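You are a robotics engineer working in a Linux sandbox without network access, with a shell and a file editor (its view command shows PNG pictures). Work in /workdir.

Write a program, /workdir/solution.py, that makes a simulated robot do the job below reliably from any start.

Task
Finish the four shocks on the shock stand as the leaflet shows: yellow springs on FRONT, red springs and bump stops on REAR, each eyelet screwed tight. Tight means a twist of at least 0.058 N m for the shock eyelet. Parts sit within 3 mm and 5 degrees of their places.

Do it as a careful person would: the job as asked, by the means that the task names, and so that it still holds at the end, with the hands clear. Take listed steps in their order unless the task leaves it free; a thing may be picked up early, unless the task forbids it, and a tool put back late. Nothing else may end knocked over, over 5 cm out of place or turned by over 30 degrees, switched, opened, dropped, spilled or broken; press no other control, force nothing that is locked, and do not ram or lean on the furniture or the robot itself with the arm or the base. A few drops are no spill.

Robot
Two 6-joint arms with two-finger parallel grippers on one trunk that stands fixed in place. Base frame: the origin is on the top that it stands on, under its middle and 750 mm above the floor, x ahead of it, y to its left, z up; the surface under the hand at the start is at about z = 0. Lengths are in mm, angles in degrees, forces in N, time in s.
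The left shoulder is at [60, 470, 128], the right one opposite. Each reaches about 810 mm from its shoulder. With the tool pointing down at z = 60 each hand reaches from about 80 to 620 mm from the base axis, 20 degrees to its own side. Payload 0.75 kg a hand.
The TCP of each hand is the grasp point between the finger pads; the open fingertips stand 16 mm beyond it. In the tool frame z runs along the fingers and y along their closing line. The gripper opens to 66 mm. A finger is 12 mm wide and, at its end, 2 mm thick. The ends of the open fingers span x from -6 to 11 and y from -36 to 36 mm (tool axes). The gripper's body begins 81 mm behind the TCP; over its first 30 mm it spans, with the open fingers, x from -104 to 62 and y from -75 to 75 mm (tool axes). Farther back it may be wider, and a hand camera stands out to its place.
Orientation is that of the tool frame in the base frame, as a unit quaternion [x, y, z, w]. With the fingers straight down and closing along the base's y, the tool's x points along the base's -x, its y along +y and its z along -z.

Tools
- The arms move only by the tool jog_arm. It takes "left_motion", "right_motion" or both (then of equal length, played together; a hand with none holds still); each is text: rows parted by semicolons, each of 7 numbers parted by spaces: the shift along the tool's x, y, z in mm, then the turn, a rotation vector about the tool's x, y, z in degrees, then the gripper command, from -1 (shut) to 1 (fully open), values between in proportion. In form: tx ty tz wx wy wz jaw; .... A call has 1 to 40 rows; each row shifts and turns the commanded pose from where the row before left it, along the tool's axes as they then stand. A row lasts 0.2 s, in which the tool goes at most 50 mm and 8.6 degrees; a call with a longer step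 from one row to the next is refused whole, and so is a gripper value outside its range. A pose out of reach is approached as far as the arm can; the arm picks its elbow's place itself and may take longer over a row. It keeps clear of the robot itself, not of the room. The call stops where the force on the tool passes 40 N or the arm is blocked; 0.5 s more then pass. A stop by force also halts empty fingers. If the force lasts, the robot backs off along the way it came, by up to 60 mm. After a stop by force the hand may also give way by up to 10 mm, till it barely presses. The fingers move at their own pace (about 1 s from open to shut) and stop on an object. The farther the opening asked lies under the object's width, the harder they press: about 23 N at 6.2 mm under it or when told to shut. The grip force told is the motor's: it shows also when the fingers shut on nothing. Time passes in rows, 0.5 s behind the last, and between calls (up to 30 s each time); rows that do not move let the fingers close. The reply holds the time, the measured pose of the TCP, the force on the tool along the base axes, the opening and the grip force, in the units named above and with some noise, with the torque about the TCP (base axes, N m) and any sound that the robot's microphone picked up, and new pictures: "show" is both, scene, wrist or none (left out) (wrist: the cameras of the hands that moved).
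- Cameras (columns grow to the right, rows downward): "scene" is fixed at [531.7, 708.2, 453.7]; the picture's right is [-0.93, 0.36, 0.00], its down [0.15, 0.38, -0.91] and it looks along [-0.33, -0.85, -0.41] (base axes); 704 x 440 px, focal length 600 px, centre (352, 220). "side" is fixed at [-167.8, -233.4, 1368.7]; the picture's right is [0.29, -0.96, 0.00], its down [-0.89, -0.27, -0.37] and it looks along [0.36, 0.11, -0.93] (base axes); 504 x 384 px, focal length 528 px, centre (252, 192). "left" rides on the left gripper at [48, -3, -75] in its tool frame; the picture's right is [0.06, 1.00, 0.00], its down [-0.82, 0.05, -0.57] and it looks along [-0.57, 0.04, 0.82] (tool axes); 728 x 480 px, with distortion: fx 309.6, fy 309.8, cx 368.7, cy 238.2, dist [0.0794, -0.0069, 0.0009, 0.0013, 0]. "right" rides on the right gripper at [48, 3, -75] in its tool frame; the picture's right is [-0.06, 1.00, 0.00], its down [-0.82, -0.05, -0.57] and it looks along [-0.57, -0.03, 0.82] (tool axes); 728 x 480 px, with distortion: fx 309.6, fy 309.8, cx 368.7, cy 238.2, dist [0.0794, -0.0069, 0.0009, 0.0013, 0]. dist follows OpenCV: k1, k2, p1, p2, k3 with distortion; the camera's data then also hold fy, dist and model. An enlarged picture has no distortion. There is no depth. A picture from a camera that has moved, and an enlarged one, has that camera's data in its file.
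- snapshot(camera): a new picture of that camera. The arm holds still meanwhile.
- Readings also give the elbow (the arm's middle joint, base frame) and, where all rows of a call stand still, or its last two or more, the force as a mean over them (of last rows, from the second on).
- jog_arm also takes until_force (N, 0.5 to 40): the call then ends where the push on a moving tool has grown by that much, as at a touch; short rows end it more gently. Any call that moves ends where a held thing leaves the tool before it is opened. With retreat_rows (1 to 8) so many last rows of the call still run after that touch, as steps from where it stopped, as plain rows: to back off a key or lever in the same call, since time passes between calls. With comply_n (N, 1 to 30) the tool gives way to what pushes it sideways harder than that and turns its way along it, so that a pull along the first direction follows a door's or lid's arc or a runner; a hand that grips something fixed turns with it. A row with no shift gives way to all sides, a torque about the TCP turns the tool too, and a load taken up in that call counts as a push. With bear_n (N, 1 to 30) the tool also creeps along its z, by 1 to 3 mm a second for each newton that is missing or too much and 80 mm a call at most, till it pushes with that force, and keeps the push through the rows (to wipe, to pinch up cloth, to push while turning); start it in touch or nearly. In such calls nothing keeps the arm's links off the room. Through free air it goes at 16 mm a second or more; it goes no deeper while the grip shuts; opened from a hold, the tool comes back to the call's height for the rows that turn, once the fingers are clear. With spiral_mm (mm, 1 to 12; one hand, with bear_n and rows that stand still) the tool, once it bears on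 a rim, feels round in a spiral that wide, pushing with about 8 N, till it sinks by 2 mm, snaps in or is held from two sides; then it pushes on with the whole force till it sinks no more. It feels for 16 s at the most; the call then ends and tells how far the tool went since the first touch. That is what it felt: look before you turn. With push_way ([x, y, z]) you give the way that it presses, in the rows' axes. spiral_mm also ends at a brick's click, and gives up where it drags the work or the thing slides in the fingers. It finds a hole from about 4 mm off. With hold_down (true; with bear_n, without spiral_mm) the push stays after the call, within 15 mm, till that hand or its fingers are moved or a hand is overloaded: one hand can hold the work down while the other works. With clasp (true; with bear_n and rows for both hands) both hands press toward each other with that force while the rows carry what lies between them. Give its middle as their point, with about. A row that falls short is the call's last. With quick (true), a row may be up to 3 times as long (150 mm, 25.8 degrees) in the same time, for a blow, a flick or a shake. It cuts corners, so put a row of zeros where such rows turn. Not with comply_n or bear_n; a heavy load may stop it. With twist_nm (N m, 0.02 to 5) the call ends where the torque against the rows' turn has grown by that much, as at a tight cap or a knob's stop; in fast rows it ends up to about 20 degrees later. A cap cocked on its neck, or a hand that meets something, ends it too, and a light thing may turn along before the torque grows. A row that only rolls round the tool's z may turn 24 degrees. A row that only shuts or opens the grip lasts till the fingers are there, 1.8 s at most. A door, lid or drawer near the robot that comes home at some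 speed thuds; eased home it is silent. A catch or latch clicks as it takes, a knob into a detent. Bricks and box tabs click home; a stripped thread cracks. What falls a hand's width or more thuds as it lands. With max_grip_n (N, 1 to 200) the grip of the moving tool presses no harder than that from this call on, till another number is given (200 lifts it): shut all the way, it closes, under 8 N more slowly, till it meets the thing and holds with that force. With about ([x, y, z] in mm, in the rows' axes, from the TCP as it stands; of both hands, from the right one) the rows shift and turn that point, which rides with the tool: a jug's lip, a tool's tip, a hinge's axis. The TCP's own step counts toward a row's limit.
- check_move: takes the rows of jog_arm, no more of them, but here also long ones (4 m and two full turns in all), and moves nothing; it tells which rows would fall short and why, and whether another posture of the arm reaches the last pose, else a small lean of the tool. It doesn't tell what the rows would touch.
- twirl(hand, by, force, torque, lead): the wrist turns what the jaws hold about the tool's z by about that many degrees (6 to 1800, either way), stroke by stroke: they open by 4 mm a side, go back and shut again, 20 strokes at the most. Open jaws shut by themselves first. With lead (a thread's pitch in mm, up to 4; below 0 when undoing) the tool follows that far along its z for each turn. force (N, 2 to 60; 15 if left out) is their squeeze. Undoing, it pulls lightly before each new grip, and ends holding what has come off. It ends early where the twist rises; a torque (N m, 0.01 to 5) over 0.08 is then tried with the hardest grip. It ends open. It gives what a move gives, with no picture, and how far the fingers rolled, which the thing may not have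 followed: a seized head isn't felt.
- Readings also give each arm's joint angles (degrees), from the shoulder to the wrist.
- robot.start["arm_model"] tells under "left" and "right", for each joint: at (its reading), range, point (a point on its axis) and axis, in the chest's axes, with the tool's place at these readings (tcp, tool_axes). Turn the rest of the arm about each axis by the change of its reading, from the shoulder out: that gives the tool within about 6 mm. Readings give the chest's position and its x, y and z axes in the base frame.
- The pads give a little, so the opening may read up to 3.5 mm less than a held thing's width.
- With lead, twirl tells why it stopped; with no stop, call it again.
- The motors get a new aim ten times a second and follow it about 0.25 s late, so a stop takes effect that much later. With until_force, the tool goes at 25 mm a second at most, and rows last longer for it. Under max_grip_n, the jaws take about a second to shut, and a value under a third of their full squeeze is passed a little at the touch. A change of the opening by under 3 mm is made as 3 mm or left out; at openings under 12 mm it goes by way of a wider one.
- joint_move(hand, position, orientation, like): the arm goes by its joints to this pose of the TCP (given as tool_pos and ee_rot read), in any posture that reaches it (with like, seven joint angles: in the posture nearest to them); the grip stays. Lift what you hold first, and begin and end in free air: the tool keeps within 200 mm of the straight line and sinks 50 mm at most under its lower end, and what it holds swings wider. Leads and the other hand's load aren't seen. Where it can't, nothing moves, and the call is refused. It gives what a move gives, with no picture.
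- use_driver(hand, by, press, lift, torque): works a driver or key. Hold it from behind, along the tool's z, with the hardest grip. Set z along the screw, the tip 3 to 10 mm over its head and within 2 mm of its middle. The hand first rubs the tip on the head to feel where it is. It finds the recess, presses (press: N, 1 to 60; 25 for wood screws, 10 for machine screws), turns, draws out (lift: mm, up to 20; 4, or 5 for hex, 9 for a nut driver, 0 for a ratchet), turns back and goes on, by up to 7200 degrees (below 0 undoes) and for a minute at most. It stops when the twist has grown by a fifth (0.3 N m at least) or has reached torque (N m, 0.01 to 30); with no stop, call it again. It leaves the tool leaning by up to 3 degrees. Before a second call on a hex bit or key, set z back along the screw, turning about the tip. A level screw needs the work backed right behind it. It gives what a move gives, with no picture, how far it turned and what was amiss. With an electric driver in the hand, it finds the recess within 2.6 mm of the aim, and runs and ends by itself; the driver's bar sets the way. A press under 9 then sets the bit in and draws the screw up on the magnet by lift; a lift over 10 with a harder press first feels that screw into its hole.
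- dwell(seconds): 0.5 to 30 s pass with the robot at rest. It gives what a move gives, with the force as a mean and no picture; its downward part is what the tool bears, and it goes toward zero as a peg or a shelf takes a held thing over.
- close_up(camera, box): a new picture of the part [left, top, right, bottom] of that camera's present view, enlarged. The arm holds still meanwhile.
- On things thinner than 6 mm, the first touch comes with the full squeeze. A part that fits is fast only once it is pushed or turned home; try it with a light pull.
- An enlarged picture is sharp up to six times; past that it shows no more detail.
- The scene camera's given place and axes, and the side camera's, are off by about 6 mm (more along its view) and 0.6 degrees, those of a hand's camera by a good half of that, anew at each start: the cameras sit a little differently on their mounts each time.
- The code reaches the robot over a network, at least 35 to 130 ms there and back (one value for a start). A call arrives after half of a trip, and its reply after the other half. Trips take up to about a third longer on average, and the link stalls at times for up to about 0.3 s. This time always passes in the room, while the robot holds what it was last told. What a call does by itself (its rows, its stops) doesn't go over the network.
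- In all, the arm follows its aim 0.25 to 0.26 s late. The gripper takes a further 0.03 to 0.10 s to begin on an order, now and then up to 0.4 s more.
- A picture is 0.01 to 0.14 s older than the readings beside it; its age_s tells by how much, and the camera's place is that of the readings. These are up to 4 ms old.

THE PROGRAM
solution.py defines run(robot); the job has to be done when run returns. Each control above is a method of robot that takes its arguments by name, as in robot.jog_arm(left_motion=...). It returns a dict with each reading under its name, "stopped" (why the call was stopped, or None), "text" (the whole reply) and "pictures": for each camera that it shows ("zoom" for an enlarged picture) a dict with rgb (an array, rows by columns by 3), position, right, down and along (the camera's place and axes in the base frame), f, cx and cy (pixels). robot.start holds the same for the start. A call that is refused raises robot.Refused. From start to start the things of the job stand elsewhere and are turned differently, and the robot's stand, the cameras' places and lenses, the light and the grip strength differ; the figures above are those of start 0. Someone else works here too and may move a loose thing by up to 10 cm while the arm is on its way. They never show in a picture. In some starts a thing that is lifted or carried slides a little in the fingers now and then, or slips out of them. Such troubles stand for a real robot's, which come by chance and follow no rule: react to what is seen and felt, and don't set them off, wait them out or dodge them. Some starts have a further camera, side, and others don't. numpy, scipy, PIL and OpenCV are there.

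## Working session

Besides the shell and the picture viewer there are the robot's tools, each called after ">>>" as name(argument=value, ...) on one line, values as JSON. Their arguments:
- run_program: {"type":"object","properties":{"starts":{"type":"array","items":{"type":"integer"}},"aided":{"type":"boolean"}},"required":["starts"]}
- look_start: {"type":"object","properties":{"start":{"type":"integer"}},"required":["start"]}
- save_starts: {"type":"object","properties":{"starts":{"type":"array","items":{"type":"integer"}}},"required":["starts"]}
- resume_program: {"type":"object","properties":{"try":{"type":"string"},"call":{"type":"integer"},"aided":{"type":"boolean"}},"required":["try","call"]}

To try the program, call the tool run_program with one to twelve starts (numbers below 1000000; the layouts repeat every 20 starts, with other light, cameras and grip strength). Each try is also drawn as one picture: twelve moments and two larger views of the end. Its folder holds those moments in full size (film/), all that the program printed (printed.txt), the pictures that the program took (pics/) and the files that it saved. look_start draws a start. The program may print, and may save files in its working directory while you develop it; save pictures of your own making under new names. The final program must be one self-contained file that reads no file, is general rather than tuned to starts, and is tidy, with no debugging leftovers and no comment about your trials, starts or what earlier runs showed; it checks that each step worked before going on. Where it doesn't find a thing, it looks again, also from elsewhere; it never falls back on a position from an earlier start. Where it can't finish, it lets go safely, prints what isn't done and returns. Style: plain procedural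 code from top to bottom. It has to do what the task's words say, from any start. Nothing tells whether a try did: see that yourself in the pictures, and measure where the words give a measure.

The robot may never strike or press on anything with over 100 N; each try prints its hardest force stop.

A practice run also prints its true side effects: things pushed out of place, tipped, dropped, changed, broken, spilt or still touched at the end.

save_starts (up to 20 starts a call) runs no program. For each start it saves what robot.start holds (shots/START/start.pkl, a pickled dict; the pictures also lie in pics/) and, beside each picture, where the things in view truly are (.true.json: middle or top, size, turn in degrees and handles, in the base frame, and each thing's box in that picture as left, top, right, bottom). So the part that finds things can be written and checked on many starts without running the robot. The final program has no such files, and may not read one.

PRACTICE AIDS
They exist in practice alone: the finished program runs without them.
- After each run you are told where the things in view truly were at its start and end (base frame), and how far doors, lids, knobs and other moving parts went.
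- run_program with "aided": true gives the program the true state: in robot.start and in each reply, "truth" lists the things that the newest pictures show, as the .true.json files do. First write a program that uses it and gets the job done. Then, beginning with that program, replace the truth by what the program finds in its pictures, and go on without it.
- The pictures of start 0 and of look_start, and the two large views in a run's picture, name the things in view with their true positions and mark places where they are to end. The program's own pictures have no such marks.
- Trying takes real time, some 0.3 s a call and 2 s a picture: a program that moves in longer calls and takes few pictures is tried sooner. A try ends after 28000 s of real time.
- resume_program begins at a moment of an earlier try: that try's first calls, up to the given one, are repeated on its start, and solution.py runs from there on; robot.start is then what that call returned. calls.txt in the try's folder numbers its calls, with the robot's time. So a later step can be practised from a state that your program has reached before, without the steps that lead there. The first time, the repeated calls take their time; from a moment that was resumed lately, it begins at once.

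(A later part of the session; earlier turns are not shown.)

```bash
cd /workdir && cat src/p8_screw.py
```

```text
# ---------------------------------------------------------------- screwing the eyelets on

THREAD_LENGTH = 4 * 360 * DEG
TIGHT = 0.10
MOST_TWIST = 0.24
TWIST_PER_ANGLE = 0.005 / DEG
PAD_WINDUP = 3.0 * DEG
LAG_PER_GAP = 7.5 * DEG
BACK_TURN = 16 * DEG
FIRST_TURN = 54 * DEG
LIGHT_PUSH = LIFT * 0.85 * DEG
SCREW_OPENING = 26.0
ON_AXIS = np.array([0.0, 0.0, 14.5])


def roll(hand, opening, turn):
    """Opens or shuts the fingers, and then turns the tool about its own axis."""
    arm, count = ARM[hand], int(abs(turn) / (23.5 * DEG)) + 1
    arm.update(opening=opening, aim=arm["aim"] @ pose(rot(Z * turn), [0, 0, 0]))
    jog(hand, [np.zeros(6)] + [np.r_[np.zeros(5), turn / DEG / count]] * count, max_grip_n=200)


def ring_grip(hand, shock):
    """The pose of the tool that has its axis on the shaft and its pads on the flats of the eyelet's ring."""
    still_up = ENGAGED * max(1 - shock["turned"] / THREAD_LENGTH, 0)
    ring = np.r_[shock["foot"][:2], seat_level("eyelet", shock) + still_up + 22]
    tools = [leaned(hand, pose(downward(shock["ring"] + half), ring + ON_AXIS), ring, 35 * DEG, 1.0)
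             for half in (0, np.pi)]
    return min(tools, key=lambda tool: abs(angles_for(hand, tool)[5]))


def settle(hand, grip, way):
    """Lowers (way 1) or lifts (way -1) the open fingers to the height of a grip, and leaves the shoulder unstrained."""
    arm = ARM[hand]
    for _ in range(5):
        if way * offset_from(hand, grip, ON_AXIS)[2] > 1.2:
            turn = way * max(abs(shoulder_turn(hand, grip, ON_AXIS)), 0.2 * DEG)
            play(hand, [joints(hand, arm["aim"]) + LIFT * turn * share for share in (0.5, 1)])
    play(hand, [joints(hand, arm["aim"]) - LIFT * FRICTION * way])
    note("settle", way, offset_from(hand, grip, ON_AXIS))  #D
    return offset_from(hand, grip, ON_AXIS)


def reach_ring(hand, shock):
    """Looks how the eyelet stands, and puts the open fingers round its ring."""
    seat = seat_level("eyelet", shock)
    ARM[hand]["opening"] = SCREW_OPENING
    travel(hand, raised(hand, ring_grip(hand, shock), ON_AXIS, 26), rest=3)
    views = look_twice(hand, np.r_[shock["foot"][:2], seat], 110)
    if not fit_stand(views, 5):
        find_stand(take_overview())
        raise Trouble("the stand was not where it had been")
    frame, _, share = pose_on_shock("eyelet", shock, views, [seat + 2], [np.zeros(3)])
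    if share > 0.65 * LEAST_SHARE["eyelet"]:
        shock["ring"] = heading(frame)
    else:
        take_stock("eyelet", shock)
        travel(hand, raised(hand, ring_grip(hand, shock), ON_AXIS, 26))
    grip = ring_grip(hand, shock)
    note("ring", hand, shock["ring"] / DEG, 180 - tilt_of(grip) / DEG, angles_for(hand, grip) / DEG)  #D
    for _ in range(4):
        hover(hand, raised(hand, grip, ON_AXIS, 10), ON_AXIS, 1.0)
        sink(hand, grip, ON_AXIS)
        if np.abs(settle(hand, grip, 1) * [1, 1, 0.7]).max() < 2:
            return
    raise Trouble("the fingers do not come to rest round the eyelet")


def mean_twist(hand):
    """The wrist's twist against a forward turn, friction included, as the mean of several readings."""
    readings = [ARM[hand]["twist"]]
    for _ in range(3):
        jog(hand, [])
        readings.append(ARM[hand]["twist"])
    note("twists", np.array(readings))  #D
    return np.mean(readings)


def out_of_line(ring):
    """How far a ring with this heading still has to be turned until it is in line with the stand."""
    return wrap(ring - heading(WORLD["stand frame"]) - np.pi / 2, np.pi)


def start_thread(hand, shock):
    """Turns the eyelet back a little, and then forward under a light push, so that its thread takes at once."""
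    roll(hand, 0.0, -BACK_TURN)
    play(hand, [joints(hand, ARM[hand]["aim"]) + LIGHT_PUSH] * 2)
    roll(hand, 0.0, BACK_TURN + FIRST_TURN)
    play(hand, [joints(hand, ARM[hand]["aim"]) - LIGHT_PUSH] * 2)
    shock["turned"] = FIRST_TURN


def check_on_flats(hand, shock):
    if not 4.5 < ARM[hand]["gap"] < 9 or np.hypot(*offset_from(hand, ring_grip(hand, shock), ON_AXIS)[:2]) > 4.5:
        raise Trouble("the fingers are not on the flats of the eyelet")


def fresh_grip(hand, shock, turn):
    """Opens the fingers, turns them, and brings them to the ring's height again."""
    roll(hand, SCREW_OPENING, turn)
    height = offset_from(hand, ring_grip(hand, shock), ON_AXIS)[2]
    if abs(height) > 2.5:
        settle(hand, ring_grip(hand, shock), np.sign(height))


def turn_until_tight(hand, shock):
    """Turns the ring by half turns, and from the thread's end on by small steps, until it is tight.

    It goes on until the ring is in line with the stand, if that takes little more. Returns the twist reached.
    """
    arm = ARM[hand]
    roll(hand, SCREW_OPENING, -15 * DEG)
    roll(hand, SCREW_OPENING, 15 * DEG)
    frictions, twist = [mean_twist(hand)] * 2, 0.0
    roll(hand, 0.0, 0.0)
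    flats = arm["gap"]
    check_on_flats(hand, shock)
    if shock["turned"] == 0:
        start_thread(hand, shock)
    while shock["turned"] < 2.5 * THREAD_LENGTH:
        pried = max(arm["gap"] - flats, 0)
        askew = out_of_line(heading(true_tool(hand)) + PAD_WINDUP + LAG_PER_GAP * pried)
        nearly_in_line = 1.5 * DEG < askew < 30 * DEG
        note("screw", shock["turned"] / DEG, joints(hand, arm["read"])[5] / DEG, arm["gap"], arm["twist"], twist, offset_from(hand, ring_grip(hand, shock), ON_AXIS), askew / DEG)  #D
        if twist > (MOST_TWIST if nearly_in_line and pried < 1.3 else TIGHT):
            note("tight", shock["turned"] / DEG, arm["gap"], np.array(frictions), twist, askew / DEG)  #D
            return twist
        check_on_flats(hand, shock)
        back = np.pi * (joints(hand, arm["aim"])[5] > (60 if twist < 0.04 else 135) * DEG)
        if back or abs(offset_from(hand, ring_grip(hand, shock), ON_AXIS)[2]) > 3.5:
            fresh_grip(hand, shock, -back)
        step = min(askew if nearly_in_line else max((1.3 * TIGHT - twist) / TWIST_PER_ANGLE, 4 * DEG), 18 * DEG)
        if twist < 0.7 * TIGHT:
            step = max(step, min(THREAD_LENGTH - shock["turned"], 95 * DEG - joints(hand, arm["aim"])[5]))
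        shock["turned"] += step
        roll(hand, 0.0, step)
        if shock["turned"] < THREAD_LENGTH + DEG and arm["twist"] < np.median(frictions) + 0.06:
            frictions.append(arm["twist"])
            twist = 0.0
        else:
            twist = mean_twist(hand) - np.median(frictions)
    raise Trouble("the eyelet turns without getting tight")


def screw_on(shock):
    """Screws a shock's eyelet tight, and looks whether it has come all the way down."""
    hand = max(HANDS, key=lambda hand: tilt_of(ring_grip(hand, shock)))
    reach_ring(hand, shock)
    twist = turn_until_tight(hand, shock)
    shock["ring"] = heading(true_tool(hand))
    set_opening(hand, SCREW_OPENING)
    slide(hand, lifted(true_tool(hand), 15), ON_AXIS, False)
    if height_over_seat("eyelet", shock, take_stock("eyelet", shock)) > 1.6:
        raise Trouble("the eyelet is not down on its cup")
    shock["tight"] = True
    print("The eyelet of %s is tight at %.2f N m." % (name_of(shock), twist))
```

```bash
cd /workdir && cat src/p7_work.py src/p9_run.py && cat v/src_050/p8_screw.py
```

```text
# ---------------------------------------------------------------- handling the parts

SWINGS = np.outer([8, 16, 8, 0, -8, -16, -8, 0], SPIN) * DEG
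RUBBER_GRIP = 8


def holds_something(hand):
    return ARM[hand]["opening"] == 0 and ARM[hand]["gap"] > 2.5


def let_go(hand):
    """Opens the fingers a little and draws them straight up off the part."""
    held, ARM[hand]["held"] = ARM[hand]["held"], None
    set_opening(hand, min(held["width"] + PLAY, FULL_GAP))
    slide(hand, lifted(true_tool(hand), 15), PAD, False)


def add_loose_part(kind, frame):
    WORLD["parts"].append({"kind": kind, "pose": frame, "strength": np.inf, "seen": True, "failed grips": []})
    return WORLD["parts"][-1]


def pick(hand, part, grip):
    """Takes a last look at a part, grips it, and lifts it off its peg or whatever it rests on."""
    arm, shape, centre = ARM[hand], SHAPES[part["kind"]], part["pose"][:3, 3]
    width = hold_on(part, grip)[0]
    rise = part_points(part)[:, 2].max() + 4 - apply(grip, hand_points(width))[:, 2].min()
    arm["opening"] = width + PLAY
    travel(hand, lifted(grip, rise + 12), rest=3)
    view = enlarge(look(hand), centre, 45 + 0.7 * shape["height"])
    frame, _, share = fit_shape(shape, part["pose"], [view], [0.7, 0.7, 0.3, 1, 1, 2], screens=stand_screen())
    part["failed grips"].append(grip)
    if share < 0.15:
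        raise Trouble("the %s is no longer where it was" % part["kind"])
    grip = shift((frame[:3, 3] - centre) * [1, 1, 0]) @ grip
    part["pose"] = shift((frame[:3, 3] - centre) * [1, 1, 0]) @ part["pose"]
    hover(hand, lifted(grip, rise), PAD, 1.2, 3)
    free = arm["force"][2]
    offset = slide(hand, grip, PAD, False)
    for _ in range(2):
        if abs(offset[2]) > 1.3 and arm["force"][2] < free + 10:
            offset = nudge(hand, grip, PAD, False)
    if offset[2] > (7 if "spring" in part["kind"] else 3):
        raise Trouble("the fingers did not get down round the %s" % part["kind"])
    set_opening(hand, 0.0, max_grip_n=RUBBER_GRIP if part["kind"] == "bump stop" else 200)
    if arm["gap"] < max(width - 6, 3):
        raise Trouble("the fingers closed without the %s" % part["kind"])
    arm["held"] = as_held(part, true_tool(hand))
    forget(part)
    if tilt_of(part["pose"]) < 45 * DEG and part["kind"] not in ("collar", "cup") and part["strength"] < np.inf:
        peg = [*underside(part)[:2], 0.85 * shape["radius"], min(PEG_TOP, MAT_Z + 0.8 * shape["height"])]
        WORLD["lumps"].append(peg)
    tops = [tip_level(shock) for shock in WORLD["shocks"] if distance_from(shock, centre) < 10]
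    height = max([30 if "spring" in part["kind"] else 14] + [top + 8 + shape["height"] / 2 - centre[2] for top in tops])
    slide(hand, lifted(grip, height), PAD, False)


def check_held(hand, views):
    """Measures how the part really sits between the fingers. Returns by how much it had turned, or None if unseen."""
    if not holds_something(hand):
        raise Trouble("the %s has slipped out of the fingers" % ARM[hand]["held"]["kind"])
    held, tool = ARM[hand]["held"], tool_in(views[0])
    shape, expected, axes = SHAPES[held["kind"]], tool @ held["pose"], tool[:3, :3]
    screens = stand_screen()
    near = fit_shape(shape, expected, views, [0.8, 0.8, 0.5, 1, 2.5, 3], axes, screens)
    frames = [tool @ turn_about(PAD - 5 * Z, Y * turn * DEG) @ held["pose"] for turn in range(-48, 49, 6)]
    far = search(shape, frames, views, [axes[:, 0] * 8, axes[:, 2] * 12], [3, 0.8, 3, 1.5, 10, 10], axes, screens)
    frame, _, share = far if far[1] > near[1] + 0.15 * abs(near[1]) + 3 else near
    if share < 0.13:
        return None
    held["pose"] = inverse(tool) @ frame
    return np.arccos(min(frame[:3, 2] @ expected[:3, 2], 1))


def set_down(hand, taker):
    """Puts the held part on the mat, to be taken anew by the same hand or another."""
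    held = ARM[hand]["held"]
    for _ in range(3):
        _, spot, yaw, tilt = plan_setting_down(hand, held, free_spots((hand, taker)))
        if spot is None:
            raise Trouble("there is no place to put the %s down" % held["kind"])
        travel(hand, placing(held, yaw, tilt, spot + Z * 25), rest=3)
        views = look_twice(hand, apply(true_tool(hand), held["pose"][:3, 3]), 45 + SHAPES[held["kind"]]["height"])
        if (check_held(hand, views) or 0) < 3 * DEG:
            break
    goal, tip = resting(held, yaw, tilt, spot)[0], underside(held)
    hover(hand, lifted(goal, 9), tip, 3.0, 2)
    if offset_from(hand, lifted(goal, 9), tip)[2] > HELD_UP:
        WORLD["lumps"].append([*spot[:2], 15.0, PEG_TOP])
        raise Trouble("something is where the %s was to be put down" % held["kind"])
    height = sink(hand, goal, tip)[2]
    for _ in range(3):
        if height > 0.7:
            height = sink(hand, lifted(goal, -1), tip)[2] - 1
    add_loose_part(held["kind"], true_tool(hand) @ held["pose"])
    let_go(hand)


def thread(hand, shock, yaw, release):
    """Takes the held part down a shock to a level. Returns False, with the part lifted off again, if it jams."""
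    def at(level):
        return on_shock(hand, held, shock, yaw, level)

    held = ARM[hand]["held"]
    kind, tip, entry, above = held["kind"], underside(held), entry_level(held["kind"], shock), tip_level(shock) + 4
    on_body = entry < tip_level(shock)
    if not hover(hand, at(above), tip, 1.5 if on_body else 0.8):
        return False
    for attempt in range(4 * on_body):
        if attempt:
            slide(hand, at(entry + 18), tip, False)
        if np.hypot(*slide(hand, at(entry + 4), tip)[:2]) < 1.2:
            break
    depth, wanted = 0.0, min(entry - release, 9)
    for attempt in range(5):
        aim = min(max(depth, 0) + 8, wanted + 4)
        if kind == "collar" or on_body and attempt > 1:
            offset = sink(hand, at(entry - aim), tip, SWINGS)
        elif attempt and not on_body:
            offset = sink(hand, at(entry - aim), tip, stirring(hand, at(entry), tip))
        else:
            offset = sink(hand, at(entry - aim), tip)
        depth = aim - offset[2]
        if depth < 1.5 and np.hypot(*offset[:2]) > 3:
            break
        if kind == "eyelet" and depth > 1.5:
            check_held(hand, look_twice(hand, np.r_[shock["foot"][:2], entry], 90))
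            depth = entry - apply(true_tool(hand), underside(held))[2]
        if depth > wanted - 1.8:
            if release < entry - depth - 2:
                slide(hand, at(release), tip, False)
            return True
    slide(hand, at(above + 6), tip, False)
    return False


def mount(hand, shock):
    """Puts the held part on a shock. Returns False, still holding it, if that cannot be done with this grip."""
    held = ARM[hand]["held"]
    kind, above = held["kind"], tip_level(shock) + 4
    for _ in range(5):
        _, yaw, release = plan_mounting(hand, held, shock)
        if yaw is None:
            return False
        travel(hand, on_shock(hand, held, shock, yaw, above + 12), rest=3)
        views = look_twice(hand, np.r_[shock["foot"][:2], above + SHAPES[kind]["height"] / 2 - 12], 110)
        turned_by = check_held(hand, views)
        if turned_by is None:
            return False
        if not fit_stand(views, 5, [(SHAPES[kind], true_tool(hand) @ held["pose"])]):
            find_stand(take_overview())
        elif turned_by < 4 * DEG and thread(hand, shock, yaw, release):
            shock["in doubt"] = True
            let_go(hand)
            return True
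    return False


def pose_on_shock(kind, shock, views, levels, tilts):
    """The best fit of a part that is on a shock with its underside near one of some levels."""
    shape = SHAPES[kind]
    spins = range(0, 180, 15) if kind == "eyelet" else range(0, 360, 45) if "spring" in kind else [0]
    frames = [pose(rot(tilt) @ rot(Z * spin * DEG), [*shock["foot"][:2], level + shape["height"] / 2])
              for level in levels for tilt in tilts for spin in spins]
    spread = [0.4, 0.4, 3, 2, 2, 20] if len(tilts) == 1 else [1.5, 1.5, 3, 8, 8, 20]
    return search(shape, frames, views, [Z * 6], spread, screens=stand_screen())


def height_over_seat(kind, shock, frame):
    return frame[2, 3] - SHAPES[kind]["height"] / 2 - seat_level(kind, shock)


def is_seated(kind, shock, frame):
    slack = 5.5 if kind == "eyelet" or "spring" in kind else 1.8
    return tilt_of(frame) < 6 * DEG and -slack - 1 < height_over_seat(kind, shock, frame) < slack


def inspect(kind, shock):
    """The pose of a part that should be on a shock, or None. Looks from more sides unless it is plainly in place."""
    views, seat, entry = [], seat_level(kind, shock), entry_level(kind, shock)
    middle = np.r_[shock["foot"][:2], (seat + entry + SHAPES[kind]["height"]) / 2]
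    for _ in range(3):
        views.append(look_at(WORLD["working"] or hand_beside(shock), middle, 120, 42 * DEG, views, [shock]))
        frame, score, share = pose_on_shock(kind, shock, views, [seat + 2], [np.zeros(3)])
        if share > 0.9 * LEAST_SHARE[kind] and is_seated(kind, shock, frame):
            return frame
    tilts = [np.zeros(3)] + [rot(Z * turn * DEG)[0] * 13 * DEG for turn in range(0, 360, 60) if "spring" not in kind]
    cocked = pose_on_shock(kind, shock, views, np.arange(entry - 3, seat - 3, -11), tilts)
    fits = [fit for fit in ((frame, score, share), cocked)
            if fit[2] > 0.65 * LEAST_SHARE[kind] and height_over_seat(kind, shock, fit[0]) > -6
            and colour_share(kind, fit[0], views) > (0.4 if "spring" in kind else 0.7)]
    return max(fits, key=lambda fit: fit[1])[0] if fits else None


def take_stock(kind, shock):
    """Books a part as being on a shock once it is seen in its place there. Returns its pose."""
    WORLD["parts"] = [part for part in WORLD["parts"] if distance_from(shock, part["pose"][:3, 3]) > 10]
    frame = inspect(kind, shock)
    shock["in doubt"] = False
    if frame is not None and is_seated(kind, shock, frame):
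        shock["parts"][kind] = seat_level(kind, shock) + ENGAGED * (kind == "eyelet")
        shock["ring"] = heading(frame)
        return frame
    shock["parts"].pop(kind, None)
    shock["turned"] = 0.0
    if frame is None:
        lose(kind, shock["foot"])
        raise Trouble("the %s is not on the shock" % kind)
    shock["stuck"] = add_loose_part(kind, frame)
    raise Trouble("the %s has got stuck on its way down" % kind)


def bring_part(kind, shock):
    """Takes a part, or the one that is stuck on a shock, and brings it onto that, or onto the mat on its way there."""
    shock["in doubt"] = "stuck" in shock
    part = shock.pop("stuck", None) or find_part(kind)
    hand, grip = choose_grip(part, shock)
    pick(hand, part, grip)
    shock["in doubt"] = False
    if not mount(hand, shock):
        set_down(hand, hand_beside(shock))


def recover(hand):
    """After a mishap, puts down what a hand still holds. Fingers that are empty or round a shock just open."""
    held = ARM[hand]["held"]
    if held is not None:
        play(hand, [], 4)
        place = apply(true_tool(hand), underside(held))
        threaded = any(distance_from(shock, place) < 9 and place[2] < tip_level(shock) for shock in WORLD["shocks"])
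        if holds_something(hand) and not threaded:
            set_down(hand, hand)
            return
        for shock in missing(held["kind"]):
            shock["in doubt"] |= distance_from(shock, place) < 25
        if not threaded:
            lose(held["kind"], place)
        let_go(hand)
    elif ARM[hand]["opening"] == 0:
        set_opening(hand, 30.0)
# ---------------------------------------------------------------- the job

def set_up(robot):
    """Until the board, the stand and the leaflet have been seen, the hands keep out of wide zones for them."""
    set_up_arms(robot)
    zone = (np.array([200.0, -400.0]), np.array([500.0, 400.0]))
    WORLD.update({"robot": robot, "board": zone, "stand": zone, "stand found": False, "shocks": [], "parts": [],
                  "lumps": [[350.0, 0.0, 250.0, 150.0]], "leaflet": (515.0, -400.0, 400.0), "pegs": None,
                  "searched": [], "lost": [], "surveys": 0, "working": None})


def name_of(shock):
    return "the %s %s shock" % ("outer" if abs(shock["along"]) > 50 else "inner", shock["kind"])


def persist(action, is_done, rounds, *arguments):
    """Repeats an action until it has had its effect, and clears up after each mishap. Returns whether it has."""
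    for _ in range(rounds):
        try:
            for hand in HANDS:
                recover(hand)
            if is_done():
                return True
            action(*arguments)
        except (Trouble, WORLD["robot"].Refused, ValueError, IndexError, cv2.error) as trouble:
            print("Mishap: %s." % trouble)
            note("TROUBLE", traceback.format_exc(-2) if not isinstance(trouble, Trouble) else trouble)  #D
    return is_done()


def begin():
    for hand in HANDS:
        park(hand)
    survey()


def is_finished(kind, shock):
    return shock["tight"] if kind == "eyelet" else kind in shock["parts"]


def advance(kind, shock):
    """Does the next thing that is needed to get a part into its place on a shock."""
    if shock["in doubt"]:
        take_stock(kind, shock)
    elif kind not in shock["parts"]:
        bring_part(kind, shock)
    else:
        checkpoint("screw%d" % shock["along"])  #D
        screw_on(shock)


def assemble():
    """Takes the leaflet's steps in their order, and stops at one that cannot be finished."""
    if not persist(begin, lambda: WORLD["pegs"] is not None, 3):
        return
    for kind in STEPS:
        for shock in sorted(missing(kind), key=lambda shock: shock["foot"][1]):
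            checkpoint("%s%d" % (kind.replace(" ", ""), shock["along"]))  #D
            if not persist(advance, lambda: is_finished(kind, shock), 20, kind, shock):
                return


def report():
    undone = ["%s on %s" % (kind, name_of(shock)) for kind in STEPS for shock in missing(kind)]
    undone += ["tightening the eyelet of " + name_of(shock) for shock in WORLD["shocks"] if not shock["tight"]]
    if not WORLD["shocks"]:
        print("Not done: anything, since the shock stand was not found.")
    else:
        print("Not done: %s." % "; ".join(undone) if undone else "All four shocks are finished.")


def run(robot):
    set_up(robot)
    assemble()
    persist(lambda: park(WORLD["working"]), lambda: WORLD["working"] is None, 3)
    report()
# ---------------------------------------------------------------- screwing the eyelets on

THREAD_LENGTH = 4 * 360 * DEG
TIGHT = 0.10
TWIST_PER_ANGLE = 0.0035 / DEG
PAD_WINDUP = 3.5 * DEG
SCREW_GRIP = 18
SCREW_OPENING = 26.0
ON_AXIS = np.array([0.0, 0.0, 14.5])


def roll(hand, opening, turn):
    """Opens or shuts the fingers, and then turns the tool about its own axis."""
    arm, count = ARM[hand], int(abs(turn) / (23.5 * DEG)) + 1
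    arm.update(opening=opening, aim=arm["aim"] @ pose(rot(Z * turn), [0, 0, 0]))
    jog(hand, [np.zeros(6)] + [np.r_[np.zeros(5), turn / DEG / count]] * count, max_grip_n=SCREW_GRIP)


def ring_grip(hand, shock):
    """The pose of the tool that has its axis on the shaft and its pads on the flats of the eyelet's ring."""
    still_up = ENGAGED * max(1 - shock["turned"] / THREAD_LENGTH, 0)
    ring = np.r_[shock["foot"][:2], seat_level("eyelet", shock) + still_up + 22]
    tools = [leaned(hand, pose(downward(shock["ring"] + half), ring + ON_AXIS), ring, 35 * DEG, 1.0)
             for half in (0, np.pi)]
    return min(tools, key=lambda tool: abs(angles_for(hand, tool)[5]))


def settle(hand, grip, way):
    """Lowers (way 1) or lifts (way -1) the open fingers to the height of a grip, and leaves the shoulder unstrained."""
    arm = ARM[hand]
    for _ in range(5):
        if way * offset_from(hand, grip, ON_AXIS)[2] > 1.2:
            turn = way * max(abs(shoulder_turn(hand, grip, ON_AXIS)), 0.2 * DEG)
            play(hand, [joints(hand, arm["aim"]) + LIFT * turn * share for share in (0.5, 1)])
    play(hand, [joints(hand, arm["aim"]) - LIFT * FRICTION * way])
    note("settle", way, offset_from(hand, grip, ON_AXIS))  #D
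    return offset_from(hand, grip, ON_AXIS)


def reach_ring(hand, shock):
    """Looks how the eyelet stands, and puts the open fingers round its ring."""
    seat = seat_level("eyelet", shock)
    ARM[hand]["opening"] = SCREW_OPENING
    travel(hand, raised(hand, ring_grip(hand, shock), ON_AXIS, 26), rest=3)
    views = look_twice(hand, np.r_[shock["foot"][:2], seat], 110)
    if not fit_stand(views, 5):
        find_stand(take_overview())
        raise Trouble("the stand was not where it had been")
    frame, _, share = pose_on_shock("eyelet", shock, views, [seat + 2], [np.zeros(3)])
    if share > 0.65 * LEAST_SHARE["eyelet"]:
        shock["ring"] = heading(frame)
    else:
        take_stock("eyelet", shock)
        travel(hand, raised(hand, ring_grip(hand, shock), ON_AXIS, 26))
    grip = ring_grip(hand, shock)
    note("ring", hand, shock["ring"] / DEG, 180 - tilt_of(grip) / DEG, angles_for(hand, grip) / DEG)  #D
    for _ in range(4):
        hover(hand, raised(hand, grip, ON_AXIS, 10), ON_AXIS, 1.0)
        sink(hand, grip, ON_AXIS)
        if np.abs(settle(hand, grip, 1) * [1, 1, 0.7]).max() < 2:
            return
    raise Trouble("the fingers do not come to rest round the eyelet")


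def mean_twist(hand):
    """The wrist's twist against a forward turn, friction included, as the mean of several readings."""
    readings = [ARM[hand]["twist"]]
    for _ in range(3):
        jog(hand, [])
        readings.append(ARM[hand]["twist"])
    note("twists", np.array(readings))  #D
    return np.mean(readings)


def turn_until_tight(hand, shock):
    """Turns the ring by half turns, and from the thread's end on by small steps, until it is tight.

    It goes on until the ring is in line with the stand, if that takes little more. Returns the twist reached.
    """
    arm = ARM[hand]
    roll(hand, SCREW_OPENING, -15 * DEG)
    roll(hand, SCREW_OPENING, 15 * DEG)
    frictions, twist = [mean_twist(hand)] * 2, 0.0
    roll(hand, 0.0, 0.0)
    flats = arm["gap"]
    while shock["turned"] < 2.5 * THREAD_LENGTH:
        grip = ring_grip(hand, shock)
        offset = offset_from(hand, grip, ON_AXIS)
        askew = wrap(heading(true_tool(hand)) + PAD_WINDUP - heading(WORLD["stand frame"]) - np.pi / 2, np.pi)
        nearly_in_line, pried = 2 * DEG < askew < 30 * DEG, arm["gap"] > flats + 1.0
        note("screw", shock["turned"] / DEG, joints(hand, arm["read"])[5] / DEG, arm["gap"], arm["twist"], twist, offset, askew / DEG)  #D
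        if twist > (0.8 if pried else 2 if nearly_in_line else 1) * TIGHT:
            note("tight", shock["turned"] / DEG, arm["gap"], np.array(frictions), twist, askew / DEG)  #D
            return twist
        if not 4.5 < arm["gap"] < 8.5 or np.hypot(*offset[:2]) > 4.5:
            raise Trouble("the fingers are not on the flats of the eyelet")
        back = np.pi * (joints(hand, arm["aim"])[5] > (60 if twist < 0.04 else 135) * DEG)
        if back or abs(offset[2]) > 3.5:
            roll(hand, SCREW_OPENING, -back)
            height = offset_from(hand, grip, ON_AXIS)[2]
            if abs(height) > 2.5:
                settle(hand, grip, np.sign(height))
        step = min(askew if nearly_in_line else max((1.3 * TIGHT - twist) / TWIST_PER_ANGLE, 4 * DEG), 18 * DEG)
        if twist < 0.7 * TIGHT:
            step = max(step, min(THREAD_LENGTH - shock["turned"], 95 * DEG - joints(hand, arm["aim"])[5]))
        shock["turned"] += step
        roll(hand, 0.0, step)
        if shock["turned"] < THREAD_LENGTH + DEG and arm["twist"] < np.median(frictions) + 0.06:
            frictions.append(arm["twist"])
            twist = 0.0
        else:
            twist = mean_twist(hand) - np.median(frictions)
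    raise Trouble("the eyelet turns without getting tight")


def screw_on(shock):
    """Screws a shock's eyelet tight, and looks whether it has come all the way down."""
    hand = max(HANDS, key=lambda hand: tilt_of(ring_grip(hand, shock)))
    reach_ring(hand, shock)
    twist = turn_until_tight(hand, shock)
    shock["ring"] = heading(true_tool(hand))
    set_opening(hand, SCREW_OPENING)
    slide(hand, lifted(true_tool(hand), 15), ON_AXIS, False)
    if height_over_seat("eyelet", shock, take_stock("eyelet", shock)) > 1.6:
        raise Trouble("the eyelet is not down on its cup")
    shock["tight"] = True
    print("The eyelet of %s is tight at %.2f N m." % (name_of(shock), twist))
```

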